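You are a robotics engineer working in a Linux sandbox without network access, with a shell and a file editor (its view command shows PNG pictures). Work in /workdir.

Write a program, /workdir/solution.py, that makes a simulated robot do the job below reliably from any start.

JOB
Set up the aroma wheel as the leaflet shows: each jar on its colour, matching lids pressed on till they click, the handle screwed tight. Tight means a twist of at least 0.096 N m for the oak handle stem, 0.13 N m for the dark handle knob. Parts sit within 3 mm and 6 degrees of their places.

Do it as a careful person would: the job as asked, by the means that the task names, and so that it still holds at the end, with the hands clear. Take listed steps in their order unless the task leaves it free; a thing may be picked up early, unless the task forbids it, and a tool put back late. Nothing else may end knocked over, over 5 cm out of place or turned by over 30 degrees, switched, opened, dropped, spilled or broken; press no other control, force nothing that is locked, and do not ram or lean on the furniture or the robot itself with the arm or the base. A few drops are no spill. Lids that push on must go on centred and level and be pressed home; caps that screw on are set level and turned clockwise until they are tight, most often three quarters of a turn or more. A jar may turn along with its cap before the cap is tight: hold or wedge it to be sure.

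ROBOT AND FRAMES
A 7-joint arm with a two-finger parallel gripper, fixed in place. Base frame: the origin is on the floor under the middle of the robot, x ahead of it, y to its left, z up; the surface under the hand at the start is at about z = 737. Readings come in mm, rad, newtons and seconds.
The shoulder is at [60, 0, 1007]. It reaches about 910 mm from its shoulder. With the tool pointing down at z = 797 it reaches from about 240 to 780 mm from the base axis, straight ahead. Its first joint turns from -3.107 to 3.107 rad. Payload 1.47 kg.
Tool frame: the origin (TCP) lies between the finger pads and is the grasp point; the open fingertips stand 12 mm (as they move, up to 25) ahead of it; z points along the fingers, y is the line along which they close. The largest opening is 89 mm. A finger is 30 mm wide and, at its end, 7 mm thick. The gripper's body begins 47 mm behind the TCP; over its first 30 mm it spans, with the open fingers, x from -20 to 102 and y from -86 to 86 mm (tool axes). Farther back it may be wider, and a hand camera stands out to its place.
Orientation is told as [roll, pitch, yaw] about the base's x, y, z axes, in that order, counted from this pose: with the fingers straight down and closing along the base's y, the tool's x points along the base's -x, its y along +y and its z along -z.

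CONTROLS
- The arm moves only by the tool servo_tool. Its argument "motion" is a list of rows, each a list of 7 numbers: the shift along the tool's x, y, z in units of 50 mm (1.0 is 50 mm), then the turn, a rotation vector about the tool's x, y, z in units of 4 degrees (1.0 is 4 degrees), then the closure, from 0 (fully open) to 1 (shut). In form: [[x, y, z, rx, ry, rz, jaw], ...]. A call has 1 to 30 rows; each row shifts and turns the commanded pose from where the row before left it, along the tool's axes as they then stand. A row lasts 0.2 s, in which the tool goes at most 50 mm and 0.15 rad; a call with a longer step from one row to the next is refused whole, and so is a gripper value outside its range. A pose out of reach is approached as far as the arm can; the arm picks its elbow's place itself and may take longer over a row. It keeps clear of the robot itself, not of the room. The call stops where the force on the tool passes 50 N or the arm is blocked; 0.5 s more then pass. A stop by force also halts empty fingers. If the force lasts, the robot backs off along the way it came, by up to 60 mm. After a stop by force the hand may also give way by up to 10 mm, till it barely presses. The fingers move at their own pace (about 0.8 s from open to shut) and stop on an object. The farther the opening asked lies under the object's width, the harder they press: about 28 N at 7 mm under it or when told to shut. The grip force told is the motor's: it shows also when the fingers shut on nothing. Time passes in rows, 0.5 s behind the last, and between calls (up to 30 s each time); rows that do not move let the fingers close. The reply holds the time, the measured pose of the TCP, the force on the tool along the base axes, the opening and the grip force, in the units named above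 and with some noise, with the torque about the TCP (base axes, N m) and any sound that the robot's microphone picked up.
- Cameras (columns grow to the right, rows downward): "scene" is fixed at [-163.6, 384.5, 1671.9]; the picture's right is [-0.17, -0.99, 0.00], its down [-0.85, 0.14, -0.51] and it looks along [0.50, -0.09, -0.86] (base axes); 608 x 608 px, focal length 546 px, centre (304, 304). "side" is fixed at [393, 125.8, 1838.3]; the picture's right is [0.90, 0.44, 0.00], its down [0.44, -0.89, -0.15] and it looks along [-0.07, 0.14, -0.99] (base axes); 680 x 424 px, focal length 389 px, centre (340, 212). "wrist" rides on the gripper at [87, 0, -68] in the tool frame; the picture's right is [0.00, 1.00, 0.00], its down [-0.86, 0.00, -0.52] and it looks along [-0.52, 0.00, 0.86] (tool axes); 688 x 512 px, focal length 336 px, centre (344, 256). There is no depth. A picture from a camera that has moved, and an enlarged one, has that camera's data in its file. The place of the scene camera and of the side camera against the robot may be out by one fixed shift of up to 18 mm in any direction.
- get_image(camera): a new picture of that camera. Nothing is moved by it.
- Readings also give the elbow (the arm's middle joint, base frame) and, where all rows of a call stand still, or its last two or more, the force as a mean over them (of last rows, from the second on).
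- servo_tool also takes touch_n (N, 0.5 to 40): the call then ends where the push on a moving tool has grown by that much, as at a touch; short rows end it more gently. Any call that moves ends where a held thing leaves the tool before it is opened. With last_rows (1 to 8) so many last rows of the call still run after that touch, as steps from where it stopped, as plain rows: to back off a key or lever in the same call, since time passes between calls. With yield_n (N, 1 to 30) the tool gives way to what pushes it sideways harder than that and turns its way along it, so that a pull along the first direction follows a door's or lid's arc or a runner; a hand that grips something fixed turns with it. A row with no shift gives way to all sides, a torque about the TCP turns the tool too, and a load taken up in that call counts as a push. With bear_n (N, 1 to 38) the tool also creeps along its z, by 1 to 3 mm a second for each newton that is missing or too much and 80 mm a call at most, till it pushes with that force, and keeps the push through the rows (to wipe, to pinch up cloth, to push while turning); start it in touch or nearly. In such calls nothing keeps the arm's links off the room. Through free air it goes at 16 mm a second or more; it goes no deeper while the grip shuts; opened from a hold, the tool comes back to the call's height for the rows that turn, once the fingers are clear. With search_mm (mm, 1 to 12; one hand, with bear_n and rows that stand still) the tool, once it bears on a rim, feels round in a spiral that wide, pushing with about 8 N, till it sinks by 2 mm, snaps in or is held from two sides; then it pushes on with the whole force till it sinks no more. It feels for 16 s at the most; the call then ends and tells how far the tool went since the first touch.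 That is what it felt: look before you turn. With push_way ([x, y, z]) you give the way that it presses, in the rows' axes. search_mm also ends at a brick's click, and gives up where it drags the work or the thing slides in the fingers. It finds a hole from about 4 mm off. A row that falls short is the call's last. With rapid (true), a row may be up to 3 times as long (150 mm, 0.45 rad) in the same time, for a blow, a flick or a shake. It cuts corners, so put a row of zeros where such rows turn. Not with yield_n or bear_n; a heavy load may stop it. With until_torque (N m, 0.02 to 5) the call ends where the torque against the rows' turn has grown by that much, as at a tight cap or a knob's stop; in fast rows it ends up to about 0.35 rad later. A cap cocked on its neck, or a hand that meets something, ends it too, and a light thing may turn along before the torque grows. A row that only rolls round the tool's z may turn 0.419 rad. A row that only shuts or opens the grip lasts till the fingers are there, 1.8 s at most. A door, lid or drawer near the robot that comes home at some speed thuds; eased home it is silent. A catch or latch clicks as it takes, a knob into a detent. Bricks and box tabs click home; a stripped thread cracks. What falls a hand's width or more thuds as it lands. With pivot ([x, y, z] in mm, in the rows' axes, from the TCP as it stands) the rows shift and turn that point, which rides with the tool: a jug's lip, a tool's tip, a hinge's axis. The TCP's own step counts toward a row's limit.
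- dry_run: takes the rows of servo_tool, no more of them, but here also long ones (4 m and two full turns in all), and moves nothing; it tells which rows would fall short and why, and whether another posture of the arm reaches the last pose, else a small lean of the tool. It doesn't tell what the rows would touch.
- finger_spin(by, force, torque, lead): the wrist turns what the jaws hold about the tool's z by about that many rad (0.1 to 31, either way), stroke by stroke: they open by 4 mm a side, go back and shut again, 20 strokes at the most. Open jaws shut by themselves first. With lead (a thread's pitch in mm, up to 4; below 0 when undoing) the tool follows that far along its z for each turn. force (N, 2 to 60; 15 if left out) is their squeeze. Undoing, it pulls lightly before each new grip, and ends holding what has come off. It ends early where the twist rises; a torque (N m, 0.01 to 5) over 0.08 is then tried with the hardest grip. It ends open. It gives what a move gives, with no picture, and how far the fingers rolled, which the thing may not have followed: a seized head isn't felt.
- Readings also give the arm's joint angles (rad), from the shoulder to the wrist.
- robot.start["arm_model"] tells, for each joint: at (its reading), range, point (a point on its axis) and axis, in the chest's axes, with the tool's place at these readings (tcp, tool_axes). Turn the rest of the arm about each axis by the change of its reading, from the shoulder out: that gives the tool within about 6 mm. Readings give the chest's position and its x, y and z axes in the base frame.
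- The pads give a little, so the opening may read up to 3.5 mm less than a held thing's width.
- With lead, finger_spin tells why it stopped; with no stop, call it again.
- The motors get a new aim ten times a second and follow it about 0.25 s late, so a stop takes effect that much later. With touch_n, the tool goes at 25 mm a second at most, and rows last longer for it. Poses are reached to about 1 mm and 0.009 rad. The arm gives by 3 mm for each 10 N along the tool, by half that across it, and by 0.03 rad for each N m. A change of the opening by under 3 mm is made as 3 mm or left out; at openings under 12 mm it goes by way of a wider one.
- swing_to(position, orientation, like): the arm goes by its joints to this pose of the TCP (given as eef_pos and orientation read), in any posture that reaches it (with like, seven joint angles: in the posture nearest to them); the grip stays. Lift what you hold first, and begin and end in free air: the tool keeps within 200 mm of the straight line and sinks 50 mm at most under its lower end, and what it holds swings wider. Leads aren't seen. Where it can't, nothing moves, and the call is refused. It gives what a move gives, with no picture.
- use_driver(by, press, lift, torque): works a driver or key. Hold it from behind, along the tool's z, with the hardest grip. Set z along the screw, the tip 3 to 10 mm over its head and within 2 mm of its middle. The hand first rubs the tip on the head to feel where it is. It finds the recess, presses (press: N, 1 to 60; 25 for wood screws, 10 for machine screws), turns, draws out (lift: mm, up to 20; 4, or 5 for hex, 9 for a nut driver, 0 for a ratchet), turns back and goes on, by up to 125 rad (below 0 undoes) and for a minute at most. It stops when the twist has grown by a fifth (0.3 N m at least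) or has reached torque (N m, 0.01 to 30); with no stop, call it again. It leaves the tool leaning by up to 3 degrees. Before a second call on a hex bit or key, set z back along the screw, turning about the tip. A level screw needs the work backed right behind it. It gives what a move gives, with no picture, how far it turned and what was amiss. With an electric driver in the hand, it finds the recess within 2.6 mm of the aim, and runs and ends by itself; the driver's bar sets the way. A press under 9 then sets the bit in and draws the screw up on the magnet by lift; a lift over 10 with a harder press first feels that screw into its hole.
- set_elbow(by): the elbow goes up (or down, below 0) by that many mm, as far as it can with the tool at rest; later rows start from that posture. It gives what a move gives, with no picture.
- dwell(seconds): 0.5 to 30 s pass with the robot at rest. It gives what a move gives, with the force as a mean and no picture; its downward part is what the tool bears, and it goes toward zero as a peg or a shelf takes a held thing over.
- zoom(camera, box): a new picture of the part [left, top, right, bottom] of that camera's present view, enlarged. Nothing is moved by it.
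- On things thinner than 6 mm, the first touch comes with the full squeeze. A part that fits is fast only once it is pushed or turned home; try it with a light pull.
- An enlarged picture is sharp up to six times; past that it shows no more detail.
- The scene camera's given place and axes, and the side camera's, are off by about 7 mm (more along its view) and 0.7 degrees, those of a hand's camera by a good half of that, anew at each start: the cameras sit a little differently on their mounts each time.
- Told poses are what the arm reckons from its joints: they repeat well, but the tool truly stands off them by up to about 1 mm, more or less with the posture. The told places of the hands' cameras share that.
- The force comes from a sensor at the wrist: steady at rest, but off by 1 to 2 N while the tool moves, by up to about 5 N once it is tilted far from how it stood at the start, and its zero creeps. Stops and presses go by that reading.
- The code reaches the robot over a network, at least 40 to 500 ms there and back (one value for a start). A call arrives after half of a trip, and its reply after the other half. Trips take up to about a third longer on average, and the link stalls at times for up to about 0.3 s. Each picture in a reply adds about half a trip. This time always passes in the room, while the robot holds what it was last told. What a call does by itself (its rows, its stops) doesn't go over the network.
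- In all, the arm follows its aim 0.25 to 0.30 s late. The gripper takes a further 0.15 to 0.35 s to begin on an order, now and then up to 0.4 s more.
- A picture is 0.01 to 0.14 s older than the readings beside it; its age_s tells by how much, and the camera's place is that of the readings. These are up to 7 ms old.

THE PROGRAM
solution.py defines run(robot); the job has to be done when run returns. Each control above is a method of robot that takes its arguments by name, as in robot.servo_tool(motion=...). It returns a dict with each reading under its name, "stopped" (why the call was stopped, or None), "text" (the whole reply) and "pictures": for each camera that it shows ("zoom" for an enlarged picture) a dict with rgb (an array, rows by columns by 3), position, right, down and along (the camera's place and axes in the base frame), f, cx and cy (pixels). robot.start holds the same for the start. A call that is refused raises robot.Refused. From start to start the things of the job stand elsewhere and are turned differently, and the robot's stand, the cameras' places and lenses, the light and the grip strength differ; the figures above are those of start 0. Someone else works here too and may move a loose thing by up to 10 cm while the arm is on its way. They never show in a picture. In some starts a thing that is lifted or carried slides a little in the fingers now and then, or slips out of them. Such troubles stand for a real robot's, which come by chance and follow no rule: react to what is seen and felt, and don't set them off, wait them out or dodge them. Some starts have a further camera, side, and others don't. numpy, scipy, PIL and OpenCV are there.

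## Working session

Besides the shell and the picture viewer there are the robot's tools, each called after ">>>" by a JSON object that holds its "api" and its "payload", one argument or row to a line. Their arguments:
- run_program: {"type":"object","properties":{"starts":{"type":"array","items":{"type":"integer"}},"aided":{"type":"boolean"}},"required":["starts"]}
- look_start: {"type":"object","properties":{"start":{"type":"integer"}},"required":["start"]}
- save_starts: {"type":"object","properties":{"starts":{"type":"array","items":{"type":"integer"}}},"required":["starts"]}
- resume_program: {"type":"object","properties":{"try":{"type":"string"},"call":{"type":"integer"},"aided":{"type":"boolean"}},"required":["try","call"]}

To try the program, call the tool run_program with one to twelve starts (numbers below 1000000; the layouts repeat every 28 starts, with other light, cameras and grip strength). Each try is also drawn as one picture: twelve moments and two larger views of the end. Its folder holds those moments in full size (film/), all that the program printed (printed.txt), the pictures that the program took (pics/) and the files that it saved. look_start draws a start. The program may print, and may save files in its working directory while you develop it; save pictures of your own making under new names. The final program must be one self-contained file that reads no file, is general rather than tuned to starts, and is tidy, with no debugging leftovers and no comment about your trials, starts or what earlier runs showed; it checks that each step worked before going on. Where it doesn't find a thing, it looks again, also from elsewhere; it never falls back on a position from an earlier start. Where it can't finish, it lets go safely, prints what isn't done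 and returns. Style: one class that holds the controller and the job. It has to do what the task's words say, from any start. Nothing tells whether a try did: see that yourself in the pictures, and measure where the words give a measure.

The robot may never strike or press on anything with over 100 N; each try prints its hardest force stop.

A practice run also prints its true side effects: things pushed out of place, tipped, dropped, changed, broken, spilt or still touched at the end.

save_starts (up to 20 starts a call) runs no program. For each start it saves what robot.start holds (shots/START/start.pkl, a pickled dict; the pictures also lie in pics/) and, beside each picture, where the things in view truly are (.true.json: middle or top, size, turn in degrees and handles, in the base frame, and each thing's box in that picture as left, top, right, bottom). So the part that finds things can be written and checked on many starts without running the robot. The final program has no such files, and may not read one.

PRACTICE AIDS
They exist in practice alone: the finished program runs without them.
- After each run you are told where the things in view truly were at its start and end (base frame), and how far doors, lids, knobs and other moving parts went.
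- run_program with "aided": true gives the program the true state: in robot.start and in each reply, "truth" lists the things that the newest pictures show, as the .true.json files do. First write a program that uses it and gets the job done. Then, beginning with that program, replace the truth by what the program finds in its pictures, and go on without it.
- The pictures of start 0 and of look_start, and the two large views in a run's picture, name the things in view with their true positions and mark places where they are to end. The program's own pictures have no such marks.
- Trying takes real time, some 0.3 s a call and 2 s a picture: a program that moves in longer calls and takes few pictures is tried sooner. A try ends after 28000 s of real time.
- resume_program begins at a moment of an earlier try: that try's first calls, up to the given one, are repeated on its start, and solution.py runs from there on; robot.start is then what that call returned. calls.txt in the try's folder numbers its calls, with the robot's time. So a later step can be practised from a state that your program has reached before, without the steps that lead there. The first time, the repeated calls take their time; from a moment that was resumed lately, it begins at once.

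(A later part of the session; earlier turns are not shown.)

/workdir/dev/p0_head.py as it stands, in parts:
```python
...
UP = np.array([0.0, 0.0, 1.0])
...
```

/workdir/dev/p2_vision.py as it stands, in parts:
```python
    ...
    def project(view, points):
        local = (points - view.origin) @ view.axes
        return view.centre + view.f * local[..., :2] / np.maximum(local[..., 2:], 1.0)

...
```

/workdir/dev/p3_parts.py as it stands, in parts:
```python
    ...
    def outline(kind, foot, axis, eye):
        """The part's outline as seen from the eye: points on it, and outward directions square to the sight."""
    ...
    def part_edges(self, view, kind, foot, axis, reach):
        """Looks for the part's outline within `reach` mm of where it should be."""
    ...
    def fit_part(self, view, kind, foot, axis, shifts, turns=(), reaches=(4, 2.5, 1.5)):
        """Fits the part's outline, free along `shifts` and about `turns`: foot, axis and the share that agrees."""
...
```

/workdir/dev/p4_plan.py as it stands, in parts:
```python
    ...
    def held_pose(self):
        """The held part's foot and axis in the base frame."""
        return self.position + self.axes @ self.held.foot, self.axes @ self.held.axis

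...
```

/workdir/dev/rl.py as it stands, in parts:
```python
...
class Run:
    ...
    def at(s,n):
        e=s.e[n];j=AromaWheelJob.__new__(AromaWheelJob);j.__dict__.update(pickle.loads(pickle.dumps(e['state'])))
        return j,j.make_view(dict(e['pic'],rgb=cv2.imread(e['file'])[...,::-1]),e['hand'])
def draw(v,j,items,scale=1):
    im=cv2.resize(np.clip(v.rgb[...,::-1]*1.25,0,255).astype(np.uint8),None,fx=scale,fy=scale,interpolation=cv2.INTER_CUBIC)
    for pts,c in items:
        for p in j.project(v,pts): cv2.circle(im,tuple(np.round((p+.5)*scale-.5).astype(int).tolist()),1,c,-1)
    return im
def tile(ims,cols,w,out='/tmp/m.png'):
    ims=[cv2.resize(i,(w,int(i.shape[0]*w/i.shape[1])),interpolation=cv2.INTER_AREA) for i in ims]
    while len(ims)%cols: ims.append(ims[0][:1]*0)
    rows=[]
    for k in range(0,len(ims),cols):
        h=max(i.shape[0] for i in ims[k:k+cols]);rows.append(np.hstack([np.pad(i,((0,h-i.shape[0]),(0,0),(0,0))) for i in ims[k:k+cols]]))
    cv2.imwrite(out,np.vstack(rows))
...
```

>>> {"api": "run_program", "payload": {
  "starts": [2,9,17,19],
  "aided": true
}}

```text
start 2: the program ran to its end; ended at 874 s after 375 calls; force stops 0; side effects: none; picture: runs/009_start2/film.png
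truly, at the start (base frame, mm): aroma wheel middle [431.0, 341.0, 757.0], turned 52.0 degrees; lemon aroma jar middle [226.0, 552.0, 764.0], turned 54.0 degrees; apple aroma jar middle [70.0, 461.0, 764.0], turned -62.0 degrees; peach aroma jar middle [239.0, 389.0, 764.0], turned 162.0 degrees; rose aroma jar middle [182.0, 462.0, 764.0], turned 172.0 degrees; cherry aroma jar middle [324.0, 180.0, 764.0], turned -168.0 degrees; plum aroma jar middle [256.0, 490.0, 764.0], turned 99.0 degrees; violet aroma jar middle [209.0, 310.0, 764.0], turned -160.0 degrees; vanilla aroma jar middle [453.0, 544.0, 764.0], turned -3.0 degrees; brass collar middle [724.0, 99.0, 743.0], turned -54.0 degrees; yellow jar lid middle [449.0, 112.0, 747.0], turned 14.0 degrees; green jar lid middle [509.0, 90.0, 747.0], turned -55.0 degrees; orange jar lid middle [642.0, 398.0, 747.0], turned -74.0 degrees; pink jar lid middle [585.0, 223.0, 747.0], turned -170.0 degrees; red jar lid middle [609.0, -63.0, 747.0], turned 20.0 degrees; purple jar lid middle [594.0, 71.0, 747.0], turned 55.0 degrees
truly, at the end (base frame, mm): aroma wheel middle [431.0, 340.0, 757.0], turned 52.0 degrees; lemon aroma jar middle [500.0, 322.0, 783.0], turned -36.0 degrees; apple aroma jar middle [494.0, 377.0, 783.0], turned -122.0 degrees; peach aroma jar middle [451.0, 410.0, 783.0], turned 174.0 degrees; rose aroma jar middle [396.0, 403.0, 783.0], turned -144.0 degrees; cherry aroma jar middle [362.0, 360.0, 783.0], turned -37.0 degrees; plum aroma jar middle [369.0, 306.0, 783.0], turned -130.0 degrees; violet aroma jar middle [412.0, 271.0, 783.0], turned 35.0 degrees; vanilla aroma jar middle [466.0, 278.0, 783.0], turned -116.0 degrees; brass collar middle [431.0, 341.0, 842.0], turned -24.0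 degrees; yellow jar lid middle [500.0, 322.0, 808.0], turned -19.0 degrees; green jar lid middle [494.0, 377.0, 808.0], turned -39.0 degrees; orange jar lid middle [451.0, 410.0, 809.0], turned -3.0 degrees; pink jar lid middle [396.0, 403.0, 808.0], turned -74.0 degrees; red jar lid middle [362.0, 360.0, 808.0], turned -176.0 degrees; purple jar lid middle [369.0, 306.0, 808.0], turned -115.0 degrees
real s 1013

start 9: the program ran to its end; ended at 532 s after 134 calls; force stops 0; side effects: none; picture: runs/009_start9/film.png
truly, at the start (base frame, mm): aroma wheel middle [497.0, 326.0, 756.0], turned -44.0 degrees; lemon aroma jar middle [246.0, 500.0, 763.0], turned -33.0 degrees; apple aroma jar middle [248.0, 327.0, 763.0], turned 125.0 degrees; peach aroma jar middle [291.0, 367.0, 763.0], turned 50.0 degrees; rose aroma jar middle [347.0, 403.0, 763.0], turned 26.0 degrees; cherry aroma jar middle [544.0, 513.0, 763.0], turned 17.0 degrees; plum aroma jar middle [98.0, 562.0, 763.0], turned 153.0 degrees; violet aroma jar middle [432.0, 534.0, 763.0], turned 168.0 degrees; vanilla aroma jar middle [495.0, 567.0, 763.0], turned -29.0 degrees; brass collar middle [729.0, 219.0, 742.0], turned 160.0 degrees; yellow jar lid middle [631.0, 45.0, 746.0], turned -93.0 degrees; green jar lid middle [301.0, 291.0, 746.0], turned -89.0 degrees; orange jar lid middle [640.0, -35.0, 746.0], turned 36.0 degrees; pink jar lid middle [760.0, 79.0, 746.0], turned 171.0 degrees; red jar lid middle [851.0, 238.0, 746.0], turned 42.0 degrees; purple jar lid middle [566.0, 73.0, 746.0], turned -104.0 degrees
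truly, at the end (base frame, mm): aroma wheel middle [497.0, 326.0, 756.0], turned -44.0 degrees; lemon aroma jar middle [246.0, 500.0, 763.0], turned -33.0 degrees; apple aroma jar middle [247.0, 327.0, 763.0], turned 124.0 degrees; peach aroma jar middle [310.0, 339.0, 754.0], turned -15.0 degrees; rose aroma jar middle [563.0, 355.0, 782.0], turned -5.0 degrees; cherry aroma jar middle [544.0, 513.0, 763.0], turned 17.0 degrees; plum aroma jar middle [98.0, 562.0, 763.0], turned 153.0 degrees; violet aroma jar middle [432.0, 534.0, 763.0], turned 168.0 degrees; vanilla aroma jar middle [495.0, 567.0, 763.0], turned -29.0 degrees; brass collar middle [496.0, 326.0, 840.0], turned 174.0 degrees; yellow jar lid middle [631.0, 45.0, 746.0], turned -93.0 degrees; green jar lid middle [301.0, 291.0, 746.0], turned -89.0 degrees; orange jar lid middle [640.0, -35.0, 746.0], turned 36.0 degrees; pink jar lid middle [760.0, 79.0, 746.0], turned 171.0 degrees; red jar lid middle [851.0, 238.0, 746.0], turned 42.0 degrees; purple jar lid middle [566.0, 73.0, 746.0], turned -104.0 degrees
RuntimeError: the orange jar is not in the fingers
real s 556

start 17: the program ran to its end; ended at 230 s after 67 calls; force stops 0; side effects: none; picture: runs/009_start17/film.png
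truly, at the start (base frame, mm): aroma wheel middle [466.0, 411.0, 754.0], turned -51.0 degrees; lemon aroma jar middle [311.0, 791.0, 760.0], turned 146.0 degrees; apple aroma jar middle [140.0, 699.0, 760.0], turned 170.0 degrees; peach aroma jar middle [335.0, 605.0, 760.0], turned 169.0 degrees; rose aroma jar middle [303.0, 499.0, 760.0], turned -94.0 degrees; cherry aroma jar middle [413.0, 667.0, 760.0], turned 169.0 degrees; plum aroma jar middle [243.0, 571.0, 760.0], turned 162.0 degrees; violet aroma jar middle [372.0, 540.0, 760.0], turned -4.0 degrees; vanilla aroma jar middle [221.0, 470.0, 760.0], turned 161.0 degrees; brass collar middle [758.0, 316.0, 740.0], turned 31.0 degrees; yellow jar lid middle [705.0, 415.0, 743.0], turned -169.0 degrees; green jar lid middle [461.0, 198.0, 743.0], turned 78.0 degrees; orange jar lid middle [698.0, -1.0, 743.0], turned 118.0 degrees; pink jar lid middle [663.0, 115.0, 743.0], turned 66.0 degrees; red jar lid middle [698.0, 293.0, 743.0], turned 150.0 degrees; purple jar lid middle [587.0, 278.0, 743.0], turned 12.0 degrees
truly, at the end (base frame, mm): aroma wheel middle [466.0, 411.0, 754.0], turned -51.0 degrees; lemon aroma jar middle [311.0, 791.0, 760.0], turned 146.0 degrees; apple aroma jar middle [140.0, 699.0, 760.0], turned 170.0 degrees; peach aroma jar middle [335.0, 605.0, 760.0], turned 169.0 degrees; rose aroma jar middle [303.0, 499.0, 760.0], turned -94.0 degrees; cherry aroma jar middle [413.0, 667.0, 760.0], turned 169.0 degrees; plum aroma jar middle [243.0, 571.0, 760.0], turned 162.0 degrees; violet aroma jar middle [372.0, 540.0, 760.0], turned -4.0 degrees; vanilla aroma jar middle [221.0, 470.0, 760.0], turned 161.0 degrees; brass collar middle [762.0, 310.0, 740.0], turned 35.0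 degrees; yellow jar lid middle [705.0, 415.0, 743.0], turned -169.0 degrees; green jar lid middle [461.0, 198.0, 743.0], turned 78.0 degrees; orange jar lid middle [698.0, -1.0, 743.0], turned 118.0 degrees; pink jar lid middle [663.0, 115.0, 743.0], turned 66.0 degrees; red jar lid middle [698.0, 293.0, 743.0], turned 150.0 degrees; purple jar lid middle [587.0, 278.0, 743.0], turned 12.0 degrees
RuntimeError: the brass collar is not in the fingers
real s 230

start 19: the program ran to its end; ended at 601 s after 213 calls; force stops 0; side effects: none; picture: runs/009_start19/film.png
truly, at the start (base frame, mm): aroma wheel middle [397.0, 360.0, 755.0], turned -47.0 degrees; lemon aroma jar middle [432.0, 578.0, 762.0], turned -76.0 degrees; apple aroma jar middle [165.0, 505.0, 762.0], turned -11.0 degrees; peach aroma jar middle [252.0, 726.0, 762.0], turned 73.0 degrees; rose aroma jar middle [531.0, 493.0, 762.0], turned -85.0 degrees; cherry aroma jar middle [205.0, 420.0, 762.0], turned -42.0 degrees; plum aroma jar middle [221.0, 672.0, 762.0], turned -68.0 degrees; violet aroma jar middle [144.0, 448.0, 762.0], turned -47.0 degrees; vanilla aroma jar middle [19.0, 581.0, 762.0], turned 109.0 degrees; brass collar middle [561.0, 219.0, 741.0], turned 171.0 degrees; yellow jar lid middle [719.0, 305.0, 745.0], turned 33.0 degrees; green jar lid middle [689.0, 58.0, 745.0], turned -27.0 degrees; orange jar lid middle [484.0, 134.0, 745.0], turned -38.0 degrees; pink jar lid middle [528.0, 84.0, 745.0], turned 78.0 degrees; red jar lid middle [568.0, 32.0, 745.0], turned 18.0 degrees; purple jar lid middle [665.0, 409.0, 745.0], turned -7.0 degrees
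truly, at the end (base frame, mm): aroma wheel middle [397.0, 360.0, 755.0], turned -47.0 degrees; lemon aroma jar middle [367.0, 295.0, 781.0], turned 117.0 degrees; apple aroma jar middle [421.0, 293.0, 781.0], turned -159.0 degrees; peach aroma jar middle [461.0, 330.0, 781.0], turned -28.0 degrees; rose aroma jar middle [465.0, 385.0, 781.0], turned -111.0 degrees; cherry aroma jar middle [205.0, 420.0, 762.0], turned -42.0 degrees; plum aroma jar middle [221.0, 672.0, 762.0], turned -68.0 degrees; violet aroma jar middle [144.0, 448.0, 762.0], turned -47.0 degrees; vanilla aroma jar middle [19.0, 581.0, 762.0], turned 109.0 degrees; brass collar middle [396.0, 360.0, 839.0], turned -175.0 degrees; yellow jar lid middle [719.0, 305.0, 745.0], turned 33.0 degrees; green jar lid middle [689.0, 58.0, 745.0], turned -27.0 degrees; orange jar lid middle [484.0, 134.0, 745.0], turned -38.0 degrees; pink jar lid middle [528.0, 84.0, 745.0], turned 78.0 degrees; red jar lid middle [568.0, 32.0, 745.0], turned 18.0 degrees; purple jar lid middle [665.0, 409.0, 745.0], turned -7.0 degrees
RuntimeError: the white jar could not be found and taken
real s 628
```

```bash
cd /workdir/runs; grep -hE ' rest |pressed|spun' 009_start2/trace.txt | tr -d '\n#' | tr -s ' '; echo; grep -A1 -E 'lid rest' 009_start2/trace.txt | grep touch | cut -c1-300 | head -3; grep -E 'set_elbow' 009_start*/trace.txt | head -4 | cut -c1-250; for s in 9 17; do echo == $s; grep -B12 Traceback 009_start$s/trace.txt | cut -c1-330; done; echo; grep 'find white jar' 009_start19/trace.txt | head -4; grep -h 'rolled' 009*/trace.txt | sed 's/.*torqu=//' | cut -c1-170
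```

```text
 oak stem rest 7.5 spun 6.3 spun 5.6 brass collar rest 1.5 dark knob rest 9.0 spun 6.6 spun 4.2 spun 3.7 pink jar rest 0.7 orange jar rest 16.8 green jar rest 0.5 yellow jar rest 1.1 white jar rest 9.5 blue jar rest 9.3 purple jar rest 11.4 red jar rest 9.4 pink lid rest 4.5 pressed 0.4 orange lid rest 5.7 pressed 2.0 green lid rest 3.9 pressed -1.4 yellow lid rest 4.1 pressed -1.6 white lid rest 4.2 pressed -3.5 blue lid rest 7.9 pressed -3.5 purple lid rest 5.0 pressed -1.1 red lid rest 4.3 pressed -3.7
246 fit>feel  motio=13 touch=35 662.5 [395.7,405.2,825.9] [-4.0,-5.5,22.9] [-0.09,0.29,-0.01] 33.5 21.7 [0.5,-0.3,0.8,-1.0] heard: snap
263 fit>feel  motio=14 touch=35 691.0 [452.8,413.5,827.1] [-4.0,-4.9,22.3] [0.01,0.21,-0.02] 33.5 21.1 [0.3,-0.2,0.9,-0.3] 
280 fit>feel  motio=12 touch=35 716.9 [495.6,377.2,823.3] [-1.9,-3.4,16.8] [-0.01,0.13,0.02] 33.5 22.4 [0.2,-0.1,0.8,0.3] heard: snap
009_start17/trace.txt:42 take_upright>pick>raise_elbow set_elbow by=150 97.0 [625.9,190.6,872.2] [0.3,0.0,-0.2] [0.0,0.05,0.0] 43.6 0.0 [-0.4,0.3,1.0,-0.2] out of reach, approached as far as the arm can: row 1
009_start19/trace.txt:178 take_upright>pick>raise_elbow set_elbow by=150 545.6 [20.0,581.5,827.8] [-1.0,0.0,-0.1] [0.0,-0.14,-0.01] 50.4 0.1 [0.1,-0.1,0.9,0.1] out of reach, approached as far as the arm can: row 1
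009_start2/trace.txt:43 take_upright>pick>raise_elbow set_elbow by=150 98.5 [331.9,581.1,875.6] [0.0,-0.3,-0.6] [0.04,0.01,0.0] 43.7 0.1 [-0.4,0.3,1.2,-0.2] out of reach, approached as far as the arm can: row 1
009_start2/trace.txt:97 take_upright>pick>raise_elbow set_elbow by=150 436.2 [182.1,461.8,831.0] [0.2,-0.6,-1.1] [0.08,0.03,0.0] 50.5 0.1 [0.6,-0.2,0.8,0.2] out of reach, approached as far as the arm can: row 1
== 9
126 fit>shoot get_image  
  # wheel True [495.91 326.11 738.41] 316.2 (214, 242)
127 take_upright>pick>travel  motio=15 522.1 [289.9,365.3,828.9] [0.2,0.2,0.3] [-0.03,0.03,0.0] 50.3 0.0 [0.5,-0.1,0.7,0.1] 
128 take_upright>pick>shoot get_image  
  # find orange jar True 0.98 0.66 [291.24 367.56 738.41] 
129 take_upright>pick>move  motio=2 524.1 [291.5,368.1,825.3] [0.4,0.2,-0.4] [-0.04,0.06,0.0] 50.7 0.2 [0.5,-0.1,0.7,0.1] 
130 take_upright>pick>feel  motio=9 touch=6 526.9 [290.9,367.8,782.1] [0.4,0.0,0.1] [-0.01,0.06,0.0] 50.3 0.0 [0.4,-0.2,0.6,0.1] 
131 take_upright>pick>grip  motio=1 528.7 [291.1,367.8,782.5] [0.3,0.5,0.2] [-0.07,0.04,0.0] 31.6 23.3 [0.4,-0.2,0.6,0.1] 
132 take_upright>pick>shoot get_image  
133 pick>track_held>magnify zoom  
  # held orange jar [-0.04  0.   44.09] [-0.  0. -1.] seen [ 0.14 -0.15 39.35] [ 0.18  0.   -0.98] 0.45454545454545453
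134 take_upright>pick>move  motio=4 531.5 [291.3,367.8,829.0] [-0.1,0.1,-0.2] [-0.03,-0.02,-0.01] 21.8 0.1 [0.5,-0.1,0.7,0.1] stopped in row 4: the held thing left the tool; the commanded pose is now the measured one
  # Traceback (most recent call last):
== 17
59 fit>shoot get_image  
  # wheel True [465.22 411.2  737.27] 309.3 (318, 333)
60 take_upright>pick>travel  motio=20 221.8 [758.7,316.8,829.8] [-0.1,-0.7,1.2] [0.07,0.04,0.05] 62.4 0.1 [0.0,-0.0,0.7,0.0] 
61 take_upright>pick>shoot get_image  
  # find brass collar True 1.00 1.00 [757.49 316.11 737.27] 
62 take_upright>pick>move  motio=2 223.1 [758.9,316.9,825.9] [0.2,-1.1,1.1] [0.12,0.08,0.07] 62.4 0.1 [0.0,-0.0,0.7,0.0] 
63 take_upright>pick>feel  motio=12 touch=6 226.2 [759.0,317.1,767.1] [0.3,-1.6,0.9] [0.18,0.1,0.08] 62.4 0.0 [0.0,-0.0,0.6,0.0] 
64 take_upright>pick>grip  motio=1 228.2 [759.4,317.2,770.2] [0.0,-1.2,3.7] [0.0,0.06,0.05] 42.4 26.4 [0.0,-0.0,0.6,0.0] 
65 take_upright>pick>shoot get_image  
66 pick>track_held>magnify zoom  
  # held brass collar [-13.53   0.    30.1 ] [ 0.35  0.   -0.94] seen [-14.47  -0.21  32.13] [ 0.39 -0.   -0.92] 0.8913043478260869
67 take_upright>pick>move  motio=4 229.7 [758.9,316.8,807.7] [0.2,-0.8,1.0] [0.09,0.07,0.04] 27.6 0.0 [0.0,-0.0,0.7,0.0] stopped in row 3: the held thing left the tool; the commanded pose is now the measured one
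  # Traceback (most recent call last):

  # find white jar True 0.95 0.97 [ 19.16 580.32 737.8 ] 
  # find white jar False 0.77 0.32 [ 19.16 580.32 737.8 ] 
  # find white jar True 0.93 0.97 [ 18.67 580.29 737.8 ] 
  # find white jar False 0.75 0.31 [ 18.67 580.29 737.8 ] 
0.12480000000000001 lead=1.25 177.6 [465.3,411.0,834.1] [0.0,-0.2,-0.3] [0.02,0.0,0.0] 37.6 0.0 [-0.6,0.4,1.0,3.1] fingers rolled: 19.024 | strokes: 7
0.12480000000000001 lead=1.25 213.2 [465.7,411.6,832.6] [0.2,-0.4,-0.1] [0.05,0.04,0.0] 37.6 0.1 [-0.3,0.2,0.9,1.9] fingers rolled: 5.393 | strokes: 4 | stopped: the twis
0.12480000000000001 lead=1.25 175.8 [396.7,359.8,833.1] [0.3,-0.2,0.3] [0.02,0.05,0.01] 37.1 0.0 [-0.8,0.4,0.8,3.1] fingers rolled: 19.024 | strokes: 7
0.12480000000000001 lead=1.25 212.6 [397.0,360.1,832.7] [-0.1,-0.4,0.7] [0.06,-0.02,0.01] 36.4 0.1 [-0.4,0.2,0.8,1.9] fingers rolled: 5.411 | strokes: 4 | stopped: the tw
0.169 lead=1.25 321.4 [396.6,360.1,879.1] [-0.2,-0.8,0.7] [0.13,-0.02,-0.01] 47.9 0.1 [0.1,-0.0,0.8,2.8] fingers rolled: 18.5 | strokes: 7
0.169 lead=1.25 386.2 [396.7,359.3,876.9] [-0.4,-0.5,0.1] [0.08,-0.05,-0.01] 47.9 0.1 [0.1,-0.0,0.8,2.6] fingers rolled: 15.533 | strokes: 6
0.169 lead=1.25 422.2 [396.7,360.9,876.6] [-0.8,-0.2,-0.3] [0.05,-0.11,-0.01] 47.9 0.0 [0.5,-0.1,0.9,-0.7] fingers rolled: 3.787 | strokes: 4 | stopped: the twist at the 
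0.12480000000000001 lead=1.25 179.4 [431.6,340.1,837.0] [-0.1,-0.1,-0.7] [0.02,-0.01,0.0] 37.5 0.1 [-0.8,0.4,0.8,3.1] fingers rolled: 19.024 | strokes: 7
0.12480000000000001 lead=1.25 216.5 [430.8,340.6,836.3] [-0.3,-0.3,-0.8] [0.04,-0.05,0.0] 36.9 0.0 [-0.4,0.2,0.8,1.9] fingers rolled: 5.376 | strokes: 4 | stopped: the tw
0.169 lead=1.25 328.7 [431.2,340.3,881.5] [-0.3,-0.5,-0.9] [0.08,-0.05,0.0] 47.7 0.1 [0.0,0.0,0.9,2.8] fingers rolled: 18.5 | strokes: 7
0.169 lead=1.25 392.7 [431.1,340.7,879.1] [0.1,-0.7,-1.0] [0.11,0.01,0.0] 47.7 0.0 [0.1,-0.0,0.9,2.8] fingers rolled: 15.708 | strokes: 6
0.169 lead=1.25 428.4 [431.1,340.5,878.6] [0.1,-0.4,-1.0] [0.06,0.02,-0.01] 47.7 0.0 [0.3,-0.1,0.9,0.5] fingers rolled: 3.403 | strokes: 4 | stopped: the twist at the wri
0.12480000000000001 lead=1.25 198.0 [496.2,326.1,834.1] [-0.3,-0.1,0.1] [0.02,-0.05,0.0] 37.7 0.0 [-0.7,0.4,0.9,3.1] fingers rolled: 19.024 | strokes: 7
0.12480000000000001 lead=1.25 234.1 [496.4,326.8,833.3] [0.0,0.0,-0.3] [0.0,-0.01,0.0] 37.7 0.0 [-0.3,0.2,0.8,1.9] fingers rolled: 5.411 | strokes: 4 | stopped: the twist
0.169 lead=1.25 383.8 [496.5,326.2,879.7] [0.3,0.3,0.2] [-0.05,0.05,0.0] 47.9 0.1 [-0.1,0.1,0.9,2.8] fingers rolled: 18.5 | strokes: 7
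0.169 lead=1.25 448.3 [496.4,326.4,876.8] [0.4,0.3,-0.1] [-0.05,0.05,0.0] 47.6 0.1 [-0.1,0.0,0.9,2.8] fingers rolled: 15.708 | strokes: 6
0.169 lead=1.25 485.2 [496.4,326.4,876.4] [0.3,0.5,-0.1] [-0.08,0.04,0.0] 47.6 0.1 [0.4,-0.1,0.9,-0.5] fingers rolled: 3.613 | strokes: 4 | stopped: the twist at the wris
```

```bash
cd /workdir; cat > dev/held.py <<'E'
import sys,re,numpy as np,glob
np.set_printoptions(suppress=True,precision=1)
for f in sorted(glob.glob('/workdir/runs/'+sys.argv[1]+'*/trace.txt')):
    print(f.split('/')[-2]);last=None;n=0
    for l in open(f):
        if l[0].isdigit(): n=l.split()[0];fresh='pick>track' in l
        m=re.match(r'  # held (\w+ \w+) (.*)',l)
        if m:
            v=[np.array(x.split(),float) for x in re.findall(r'\[(.*?)\]',m[2])];q=float(m[2].split(']')[-1].split()[0])
            d=np.r_[(v[2]-v[0]),np.degrees(np.arcsin(np.cross(v[1],v[3])[1]))]
            print(('\n' if fresh else '')+(' %s %s'%(n,m[1]) if fresh else ' ->'),' '.join('%.1f'%x for x in d),'q%.1f'%q,end='')
    print()
E
python3 dev/held.py 009
```

```text
009_start17

 33 oak stem -1.6 -0.3 2.2 -4.1 q0.8 -> -1.9 -0.2 2.7 -4.5 q0.7
 48 oak stem 7.6 -0.1 -11.6 -0.6 q0.6 -> 3.4 -0.1 -5.3 -2.3 q0.6
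 66 brass collar -0.9 -0.2 2.0 -2.6 q0.9
009_start19

 33 oak stem -2.2 -0.3 4.7 -4.9 q0.8 -> -2.2 0.2 4.2 -4.1 q0.7
 48 oak stem 7.0 0.4 -11.1 -2.3 q0.6 -> 2.4 -0.2 -4.6 -1.7 q0.6
 66 brass collar -2.0 0.1 2.3 -1.1 q0.8 -> -2.1 0.0 2.8 -1.1 q0.9
 83 dark knob -3.1 -0.1 2.7 -4.6 q0.7 -> -2.3 0.0 3.3 1.1 q0.7
 103 pink jar 0.6 0.2 -3.2 -7.5 q0.5 -> 1.1 0.3 -3.1 -7.5 q0.5
 119 orange jar 1.6 -0.1 -4.6 -8.3 q0.7 -> 1.8 0.1 -5.4 -8.3 q0.6
 133 orange jar -4.0 -0.1 5.9 4.6 q0.6 -> -4.5 0.3 7.6 3.4 q0.6
 149 green jar -1.4 0.2 5.5 9.2 q0.6 -> 1.1 0.6 -3.5 -8.0 q0.6
 165 yellow jar 1.7 -0.1 -8.6 -17.5 q0.6 -> 2.0 0.4 -9.5 -18.1 q0.6
009_start2

 34 oak stem -1.8 -0.2 2.7 -3.7 q0.8 -> -2.0 0.2 3.6 -5.3 q0.8
 49 oak stem 1.0 0.2 -1.3 -1.7 q0.5 -> 4.2 0.4 -6.8 2.9 q0.5
 67 brass collar -2.2 0.0 2.8 -1.1 q0.9 -> -1.5 0.2 2.3 0.0 q0.8
 83 dark knob -3.7 0.1 3.2 -4.0 q0.7 -> -2.5 -0.1 2.7 2.9 q0.8
 103 pink jar -1.2 0.5 -0.2 -6.3 q0.6 -> 0.6 0.6 -4.4 -11.0 q0.5
 120 orange jar 0.2 0.3 -5.9 -15.1 q0.5 -> 4.2 0.1 -11.0 -12.7 q0.5
 138 green jar -1.6 0.2 0.3 -4.0 q0.5 -> -1.9 0.5 4.3 7.5 q0.7
 157 yellow jar -3.8 0.4 6.4 7.5 q0.6 -> -3.8 0.1 7.5 9.8 q0.5
 173 white jar 1.5 -0.1 -6.5 -13.9 q0.6 -> -1.2 0.1 -0.5 -4.6 q0.6
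 189 blue jar 1.6 0.1 -6.8 -14.5 q0.4 -> 0.9 0.2 -6.6 -13.3 q0.6
 206 purple jar -3.1 -0.3 4.9 4.0 q0.6 -> -1.2 -0.3 4.8 4.6 q0.7
 223 red jar 0.8 0.2 2.5 8.6 q0.8 -> -5.0 0.1 7.0 0.6 q0.5
 239 pink lid -0.7 0.1 1.4 0.6 q0.7 -> 0.9 1.0 -0.1 2.9 q0.6
 256 orange lid 7.0 1.2 -5.6 12.7 q0.5 -> -1.6 0.5 3.1 -0.6 q0.8
 273 green lid -0.7 0.1 1.2 1.7 q0.8 -> -1.3 -0.4 2.0 0.0 q0.8
 290 yellow lid -0.7 0.2 1.3 1.1 q0.8 -> -1.1 -0.1 1.1 0.0 q0.7
 307 white lid -2.0 -0.4 2.5 -1.7 q0.7 -> -2.4 -0.2 2.4 -2.9 q0.6
 324 blue lid -0.6 -0.0 1.2 2.3 q0.8 -> -1.6 0.1 1.5 0.6 q0.9
 343 purple lid -0.9 0.3 1.6 1.1 q0.8 -> -1.9 0.0 0.7 -0.0 q0.9
 362 red lid -0.5 -0.1 1.3 1.7 q0.8 -> -1.5 0.1 0.7 0.6 q0.8
009_start9

 33 oak stem -2.1 -0.3 4.2 -4.9 q0.8 -> -1.8 0.5 4.6 -4.1 q0.8
 47 oak stem 1.1 -0.3 -0.5 1.1 q0.8 -> -1.0 -0.2 2.5 3.4 q0.8
 65 brass collar -1.6 -0.1 2.3 -1.1 q0.9 -> -2.7 0.1 3.2 -2.9 q0.7
 83 dark knob -2.8 0.2 1.5 -4.1 q0.8 -> -1.3 -0.3 1.6 -1.6 q0.9
 97 dark knob -3.1 -0.1 3.2 -1.7 q0.7 -> -1.8 -0.4 3.1 2.9 q0.7
 116 pink jar -0.8 -0.2 0.5 -2.9 q0.5 -> -1.1 -0.0 1.4 -0.6 q0.6
 133 orange jar 0.2 -0.1 -4.7 -10.4 q0.5
```

```bash
cd /workdir/runs; grep -E '^(79|80|81) ' 009_start9/trace.txt | cut -c1-200;grep -E '^(29|30|31|115|116|117) ' 009_start19/trace.txt | cut -c1-200; echo; awk '/^122 /,/^129 /' 009_start2/trace.txt | cut -c1-220; grep -B3 -E '(white|blue|purple|red) jar rest' 009_start2/trace.txt | cut -c1-200; grep -E 'touch=35' 009_start2/trace.txt | cut -c1-200; cd ..; python3 dev/rl.py 009_start17 2 500 65 66; cp /tmp/m.png /tmp/m1.png;  python3 dev/rl.py 009_start2 4 380 120 124 173 177 239 256 307 266
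```

```text
79 take_upright>pick>move  motio=2 277.2 [772.7,339.7,829.8] [0.5,1.2,-0.3] [-0.15,0.05,-0.07] 50.0 0.1 [0.0,-0.0,0.5,0.0] 
80 take_upright>pick>feel  motio=13 touch=6 280.8 [773.7,340.1,769.5] [0.9,1.0,-0.6] [-0.12,0.07,-0.04] 50.0 0.0 [0.0,-0.0,0.4,0.0] 
81 take_upright>pick>grip  motio=1 282.6 [773.5,340.1,769.5] [0.7,1.1,-0.4] [-0.13,0.04,-0.05] 31.6 21.8 [0.0,-0.0,0.4,0.0] 
29 take_upright>pick>move  motio=2 68.7 [241.0,565.4,829.4] [0.2,-0.3,0.4] [0.0,0.03,0.02] 40.3 0.0 [0.4,0.8,-0.1,-1.0] 
30 take_upright>pick>feel  motio=13 touch=6 71.9 [241.6,566.1,768.1] [0.2,-0.3,0.6] [-0.02,0.02,0.02] 40.3 0.1 [0.6,0.7,-0.3,-1.0] 
31 take_upright>pick>grip  motio=1 73.1 [241.4,566.1,768.1] [0.0,-0.2,0.5] [-0.03,0.03,0.02] 24.8 22.6 [0.6,0.7,-0.3,-1.0] 
115 take_upright>pick>move  motio=2 449.8 [249.8,719.4,827.3] [-0.3,-0.4,0.2] [0.06,-0.04,-0.02] 50.4 0.0 [0.4,-0.4,1.0,0.2] 
116 take_upright>pick>feel  motio=10 touch=6 452.4 [250.0,719.1,781.1] [-0.4,-0.4,0.4] [0.06,-0.06,-0.01] 50.4 0.0 [0.4,-0.4,0.9,0.2] 
117 take_upright>pick>grip  motio=1 453.8 [249.7,720.2,781.6] [-0.4,0.1,0.9] [0.05,-0.05,-0.03] 32.0 24.9 [0.4,-0.4,0.9,0.2] 

122 fit>bring>travel  motio=10 470.2 [451.5,410.1,840.5] [0.4,-0.5,-1.7] [0.07,0.07,0.0] 31.6 23.4 [0.4,-0.3,0.9,-0.3] 
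123 fit>bring>shoot get_image  
124 bring>track_held>magnify zoom  
  # held orange jar [-0.65  0.   43.89] [ 0.  0. -1.] seen [ 3.51  0.1  32.89] [ 0.22 -0.   -0.98] 0.4675324675324675
  # wheel True [430.83 340.41 740.41] 51.9 (144, 169)
125 bring>settle>move  motio=3 472.0 [449.9,410.8,819.0] [0.4,0.3,0.1] [0.14,0.06,-0.01] 31.6 23.5 [0.4,-0.3,0.8,-0.3] 
126 bring>settle>move  motio=2 473.1 [449.9,410.7,819.0] [0.6,1.1,0.2] [0.13,0.05,-0.01] 31.6 22.8 [0.4,-0.3,0.8,-0.3] 
127 fit>feel  motio=11 touch=6 474.4 [449.8,410.9,819.1] [0.5,0.4,-0.3] [0.1,0.05,0.0] 31.6 23.1 [0.4,-0.3,0.9,-0.3] stopped in row 3: touch
  # orange jar rest 16.8
128 fit>release>grip  motio=1 476.5 [450.2,409.8,818.1] [0.1,-0.4,-1.3] [0.06,0.02,0.01] 40.3 0.0 [0.4,-0.3,0.8,-0.3] 
129 fit>rise>move  motio=4 478.0 [450.5,409.8,868.0] [0.4,-0.3,-1.5] [0.05,0.07,0.0] 40.3 0.0 [0.4,-0.2,1.0,-0.3] 
  # wheel True [430.56 340.57 740.41] 51.8 (145, 163)
178 bring>settle>move  motio=3 547.5 [465.1,278.5,817.8] [0.6,-0.4,-1.7] [0.06,0.09,0.01] 31.9 21.4 [-0.1,0.1,0.7,1.6] 
179 fit>feel  motio=10 touch=6 549.4 [466.1,278.0,812.0] [0.3,-0.7,-1.3] [0.06,0.07,0.0] 31.9 21.4 [-0.1,0.1,0.7,1.6] stopped in row 6: touch
  # white jar rest 9.5
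--
  # wheel True [431.06 340.95 740.41] 51.8 (129, 160)
194 bring>settle>move  motio=3 574.4 [411.5,271.6,818.4] [0.5,-0.6,-2.1] [0.08,0.08,0.0] 31.6 22.6 [0.0,-0.0,0.7,2.5] 
195 fit>feel  motio=10 touch=6 576.2 [411.2,271.3,811.9] [0.2,-0.9,-1.5] [0.07,0.08,0.0] 31.6 22.8 [0.0,-0.0,0.6,2.5] stopped in row 6: touch
  # blue jar rest 9.3
--
  # wheel True [430.97 340.9  740.41] 51.8 (127, 152)
211 bring>settle>move  motio=3 602.5 [367.8,306.2,819.5] [0.4,-0.5,-1.9] [0.08,0.07,0.0] 31.6 23.6 [0.7,-0.2,0.7,-2.6] 
212 fit>feel  motio=11 touch=6 604.2 [368.2,305.7,814.8] [0.0,-0.8,-1.3] [0.06,0.04,0.0] 31.6 22.7 [0.7,-0.2,0.6,-2.6] stopped in row 6: touch
  # purple jar rest 11.4
--
  # wheel True [431.09 340.61 740.41] 51.8 (126, 140)
228 bring>settle>move  motio=3 630.5 [361.6,360.3,818.3] [0.5,-0.6,-2.0] [0.1,0.07,0.0] 31.6 23.0 [0.6,-0.2,0.7,-1.8] 
229 fit>feel  motio=10 touch=6 632.4 [361.2,360.0,811.9] [0.0,-0.9,-0.9] [0.08,0.07,0.0] 31.6 22.8 [0.6,-0.2,0.7,-1.8] stopped in row 6: touch
  # red jar rest 9.4
246 fit>feel  motio=13 touch=35 662.5 [395.7,405.2,825.9] [-4.0,-5.5,22.9] [-0.09,0.29,-0.01] 33.5 21.7 [0.5,-0.3,0.8,-1.0] heard: snap
263 fit>feel  motio=14 touch=35 691.0 [452.8,413.5,827.1] [-4.0,-4.9,22.3] [0.01,0.21,-0.02] 33.5 21.1 [0.3,-0.2,0.9,-0.3] 
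280 fit>feel  motio=12 touch=35 716.9 [495.6,377.2,823.3] [-1.9,-3.4,16.8] [-0.01,0.13,0.02] 33.5 22.4 [0.2,-0.1,0.8,0.3] heard: snap
297 fit>feel  motio=13 touch=35 741.9 [502.8,320.9,824.1] [-3.2,-3.8,17.9] [-0.02,0.21,0.03] 34.1 24.0 [0.2,-0.1,0.8,1.0] heard: snap
314 fit>feel  motio=13 touch=35 767.7 [467.1,278.8,821.2] [-3.4,-4.6,16.6] [-0.03,0.19,-0.03] 33.5 23.0 [0.1,-0.0,0.7,1.7] heard: snap
333 fit>feel  motio=15 touch=35 797.7 [413.3,272.8,821.7] [-4.3,-4.3,17.3] [0.12,0.25,-0.01] 34.1 23.9 [0.0,-0.0,0.7,2.5] heard: snap
351 fit>feel  motio=13 touch=35 829.7 [371.1,306.8,823.9] [-5.2,-6.4,25.7] [-0.05,0.18,0.0] 33.5 22.3 [0.6,-0.2,0.7,-2.6] heard: snap
370 fit>feel  motio=13 touch=35 864.9 [362.4,361.0,821.9] [-4.1,-6.1,18.9] [-0.07,0.21,0.02] 33.5 21.0 [0.6,-0.2,0.7,-1.8] heard: snap
```

View /tmp/m.png

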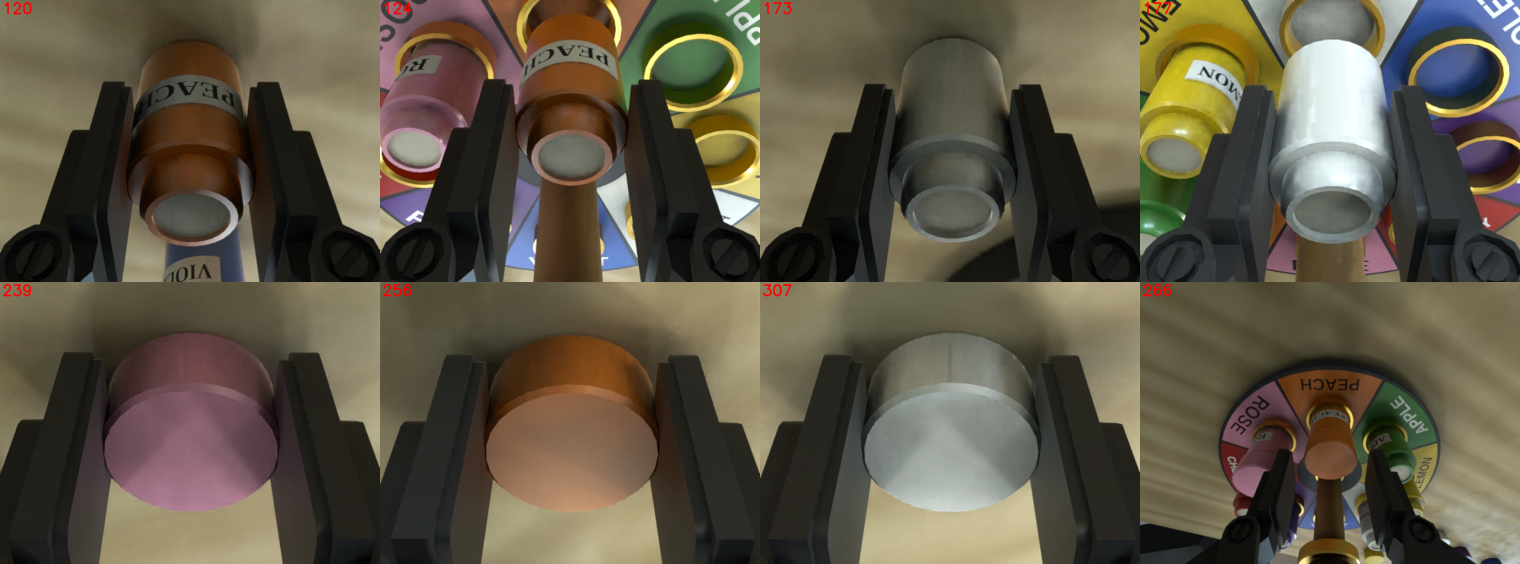

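View /tmp/m1.png

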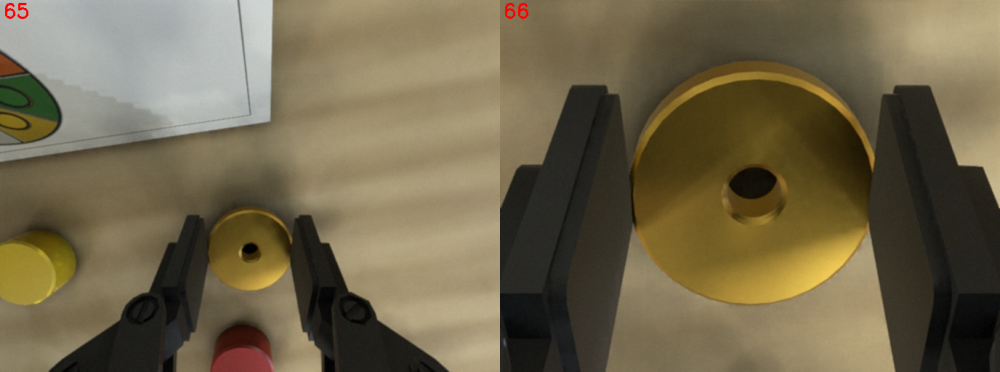

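```bash
cd /workdir; cat > /tmp/d.py <<'E'
import sys;sys.path.insert(0,'dev')
from rl import *
R=Run('009_start2');n=max(R.e);T=R.e[n]['truth'];print(type(T),str(T)[:500])
for k in (20,60,75,98,n):
    k=min(R.e,key=lambda x:abs(x-k));print(k,[(t['name'],t.get('middle'),t.get('size')) for t in R.e[k]['truth'] if 'handle' in t['name'] or 'collar' in t['name'] or (k==n and ('lid' in t['name'] or 'peach' in t['name']))])
E
python3 /tmp/d.py; awk '/^258 /,/^266 /' runs/009_start2/trace.txt | cut -c1-200;  awk '/^326 /,/^335 /' runs/009_start2/trace.txt | cut -c1-200
```

```text
<class 'list'> [{'name': 'aroma wheel', 'centre': [431.0, 340.0, 757.0], 'size': [236.0, 236.0, 37.0], 'yaw': 52.0, 'tilt': 0, 'foot_top_z': [739.0, 776.0]}, {'name': 'lemon aroma jar', 'centre': [500.0, 322.0, 783.0], 'size': [32.0, 32.0, 50.0], 'yaw': -36.0, 'tilt': 0, 'foot_top_z': [758.0, 808.0]}, {'name': 'apple aroma jar', 'centre': [494.0, 377.0, 783.0], 'size': [32.0, 32.0, 50.0], 'yaw': -122.0, 'tilt': 0, 'foot_top_z': [758.0, 808.0]}, {'name': 'peach aroma jar', 'centre': [451.0, 410.0, 783.0], 'size
20 [('brass collar', None, [44.0, 44.0, 9.0])]
60 [('brass collar', None, [44.0, 44.0, 9.0])]
76 [('brass collar', None, [44.0, 44.0, 9.0])]
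98 [('brass collar', None, [44.0, 44.0, 9.0])]
375 [('peach aroma jar', None, [32.0, 32.0, 50.0]), ('brass collar', None, [44.0, 44.0, 9.0]), ('yellow jar lid', None, [34.0, 34.0, 16.0]), ('green jar lid', None, [34.0, 34.0, 16.0]), ('orange jar lid', None, [34.0, 34.0, 16.0]), ('pink jar lid', None, [34.0, 34.0, 16.0]), ('red jar lid', None, [34.0, 34.0, 16.0]), ('purple jar lid', None, [34.0, 34.0, 16.0])]
258 fit>bring>travel  motio=16 683.5 [450.0,410.3,859.1] [0.6,-0.6,-1.6] [0.09,0.1,0.0] 33.5 21.1 [0.3,-0.2,0.9,-0.4] 
259 fit>bring>shoot get_image  
260 bring>track_held>magnify zoom  
  # held orange lid [-0.08  0.   26.69] [-0.  0. -1.] seen [-1.65  0.54 29.83] [ 0.01 -0.   -1.  ] 0.8076923076923077
  # wheel True [430.91 340.31 740.41] 51.8 (129, 139)
261 bring>settle>move  motio=3 685.3 [450.1,410.3,837.7] [0.6,-0.8,-1.7] [0.11,0.09,0.0] 33.5 20.7 [0.3,-0.2,0.9,-0.4] 
262 fit>feel  motio=9 touch=6 687.5 [450.6,409.9,830.8] [0.5,-0.7,-0.6] [0.13,0.1,-0.01] 33.5 20.7 [0.3,-0.2,0.9,-0.3] stopped in row 8: touch
  # orange lid rest 5.7
263 fit>feel  motio=14 touch=35 691.0 [452.8,413.5,827.1] [-4.0,-4.9,22.3] [0.01,0.21,-0.02] 33.5 21.1 [0.3,-0.2,0.9,-0.3] 
  # pressed 2.0
264 fit>release>grip  motio=1 693.0 [452.5,413.4,828.1] [0.5,-0.6,-1.7] [0.09,0.09,0.0] 43.7 0.0 [0.3,-0.2,0.9,-0.3] 
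265 fit>rise>move  motio=3 694.2 [451.0,409.8,844.0] [0.6,-0.6,-1.5] [0.09,0.1,0.0] 43.7 0.0 [0.3,-0.2,0.9,-0.4] 
266 fit>shoot get_image  
326 fit>bring>travel  motio=21 788.1 [411.7,270.4,859.2] [0.6,-0.7,-1.6] [0.1,0.1,0.0] 34.1 23.8 [0.0,-0.0,0.8,2.5] 
327 fit>bring>shoot get_image  
328 bring>track_held>magnify zoom  
  # held blue lid [-0.95  0.   26.79] [ 0.  0. -1.] seen [-2.51  0.14 28.29] [-0.01  0.   -1.  ] 0.9038461538461539
  # wheel True [430.68 340.95 740.41] 51.8 (131, 141)
329 bring>settle>move  motio=3 789.9 [411.7,271.2,838.6] [0.5,-0.6,-1.6] [0.1,0.07,0.0] 34.1 24.0 [0.0,-0.0,0.7,2.5] 
330 bring>settle>move  motio=2 791.0 [411.6,271.3,838.5] [0.5,-0.7,-1.6] [0.11,0.09,0.0] 34.1 23.8 [0.0,-0.0,0.7,2.5] 
331 bring>settle>move  motio=2 792.1 [411.7,271.5,838.5] [0.4,-0.8,-1.5] [0.12,0.06,-0.01] 34.1 24.4 [0.0,-0.0,0.7,2.5] 
332 fit>feel  motio=9 touch=6 794.0 [411.2,270.9,833.1] [0.6,-0.6,-1.5] [0.11,0.09,-0.01] 34.1 24.3 [0.0,-0.0,0.7,2.5] stopped in row 6: touch
  # blue lid rest 7.9
333 fit>feel  motio=15 touch=35 797.7 [413.3,272.8,821.7] [-4.3,-4.3,17.3] [0.12,0.25,-0.01] 34.1 23.9 [0.0,-0.0,0.7,2.5] heard: snap
  # pressed -3.5
334 fit>release>grip  motio=1 799.2 [413.4,272.9,821.6] [0.5,-0.9,-1.5] [0.14,0.08,0.0] 42.8 0.0 [0.0,-0.0,0.7,2.5] 
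335 fit>rise>move  motio=3 800.5 [411.3,271.2,844.4] [0.8,-0.8,-1.5] [0.13,0.12,-0.01] 42.8 0.1 [0.0,-0.0,0.7,2.5] 
```

```bash
cd /workdir; cat > /tmp/b.py <<'E'
import sys;sys.path.insert(0,'dev')
from rl import *
R=Run('009_start2');ims=[]
for n in (157,49):
    j,v=R.at(n);f,a=j.held_pose();k=j.held.part.kind;f=f-UP*0.8
    v.clear[:]=1;r=j.fit_part(v,k,f,a,np.eye(3)[:2]);print(j.axes.T@(r[0]-f),r[2],v.f,v.rgb.shape)
    e=j.part_edges(v,k,r[0],a,1.5)
    im=draw(v,j,[(j.outline(k,r[0],a,v.origin)[0],(0,255,0)),(e[1],(0,0,255))],1.5);w=im.shape[1];ims.append(im[:,w//4:3*w//4])
R=Run('009_start19')
j,v=R.at(179);p=j.parts[7];r=j.fit_part(v,'jar',p.foot,UP,np.eye(3)[:2]);e=j.part_edges(v,'jar',r[0],UP,1.5);c=j.project(v,p.foot+UP*25)*5
ims.append(cv2.getRectSubPix(draw(v,j,[(j.outline('jar',r[0],UP,v.origin)[0],(0,255,0)),(e[1],(0,0,255))],5),(516,768),tuple(map(float,c))))
tile(ims,3,500)
E
python3 /tmp/b.py
```

```text
[-0.71  0.26  0.  ] 0.620253164556962 738.5 (512, 688, 3)
[-0.09  0.11 -0.  ] 0.5537190082644629 564.2 (512, 688, 3)
```

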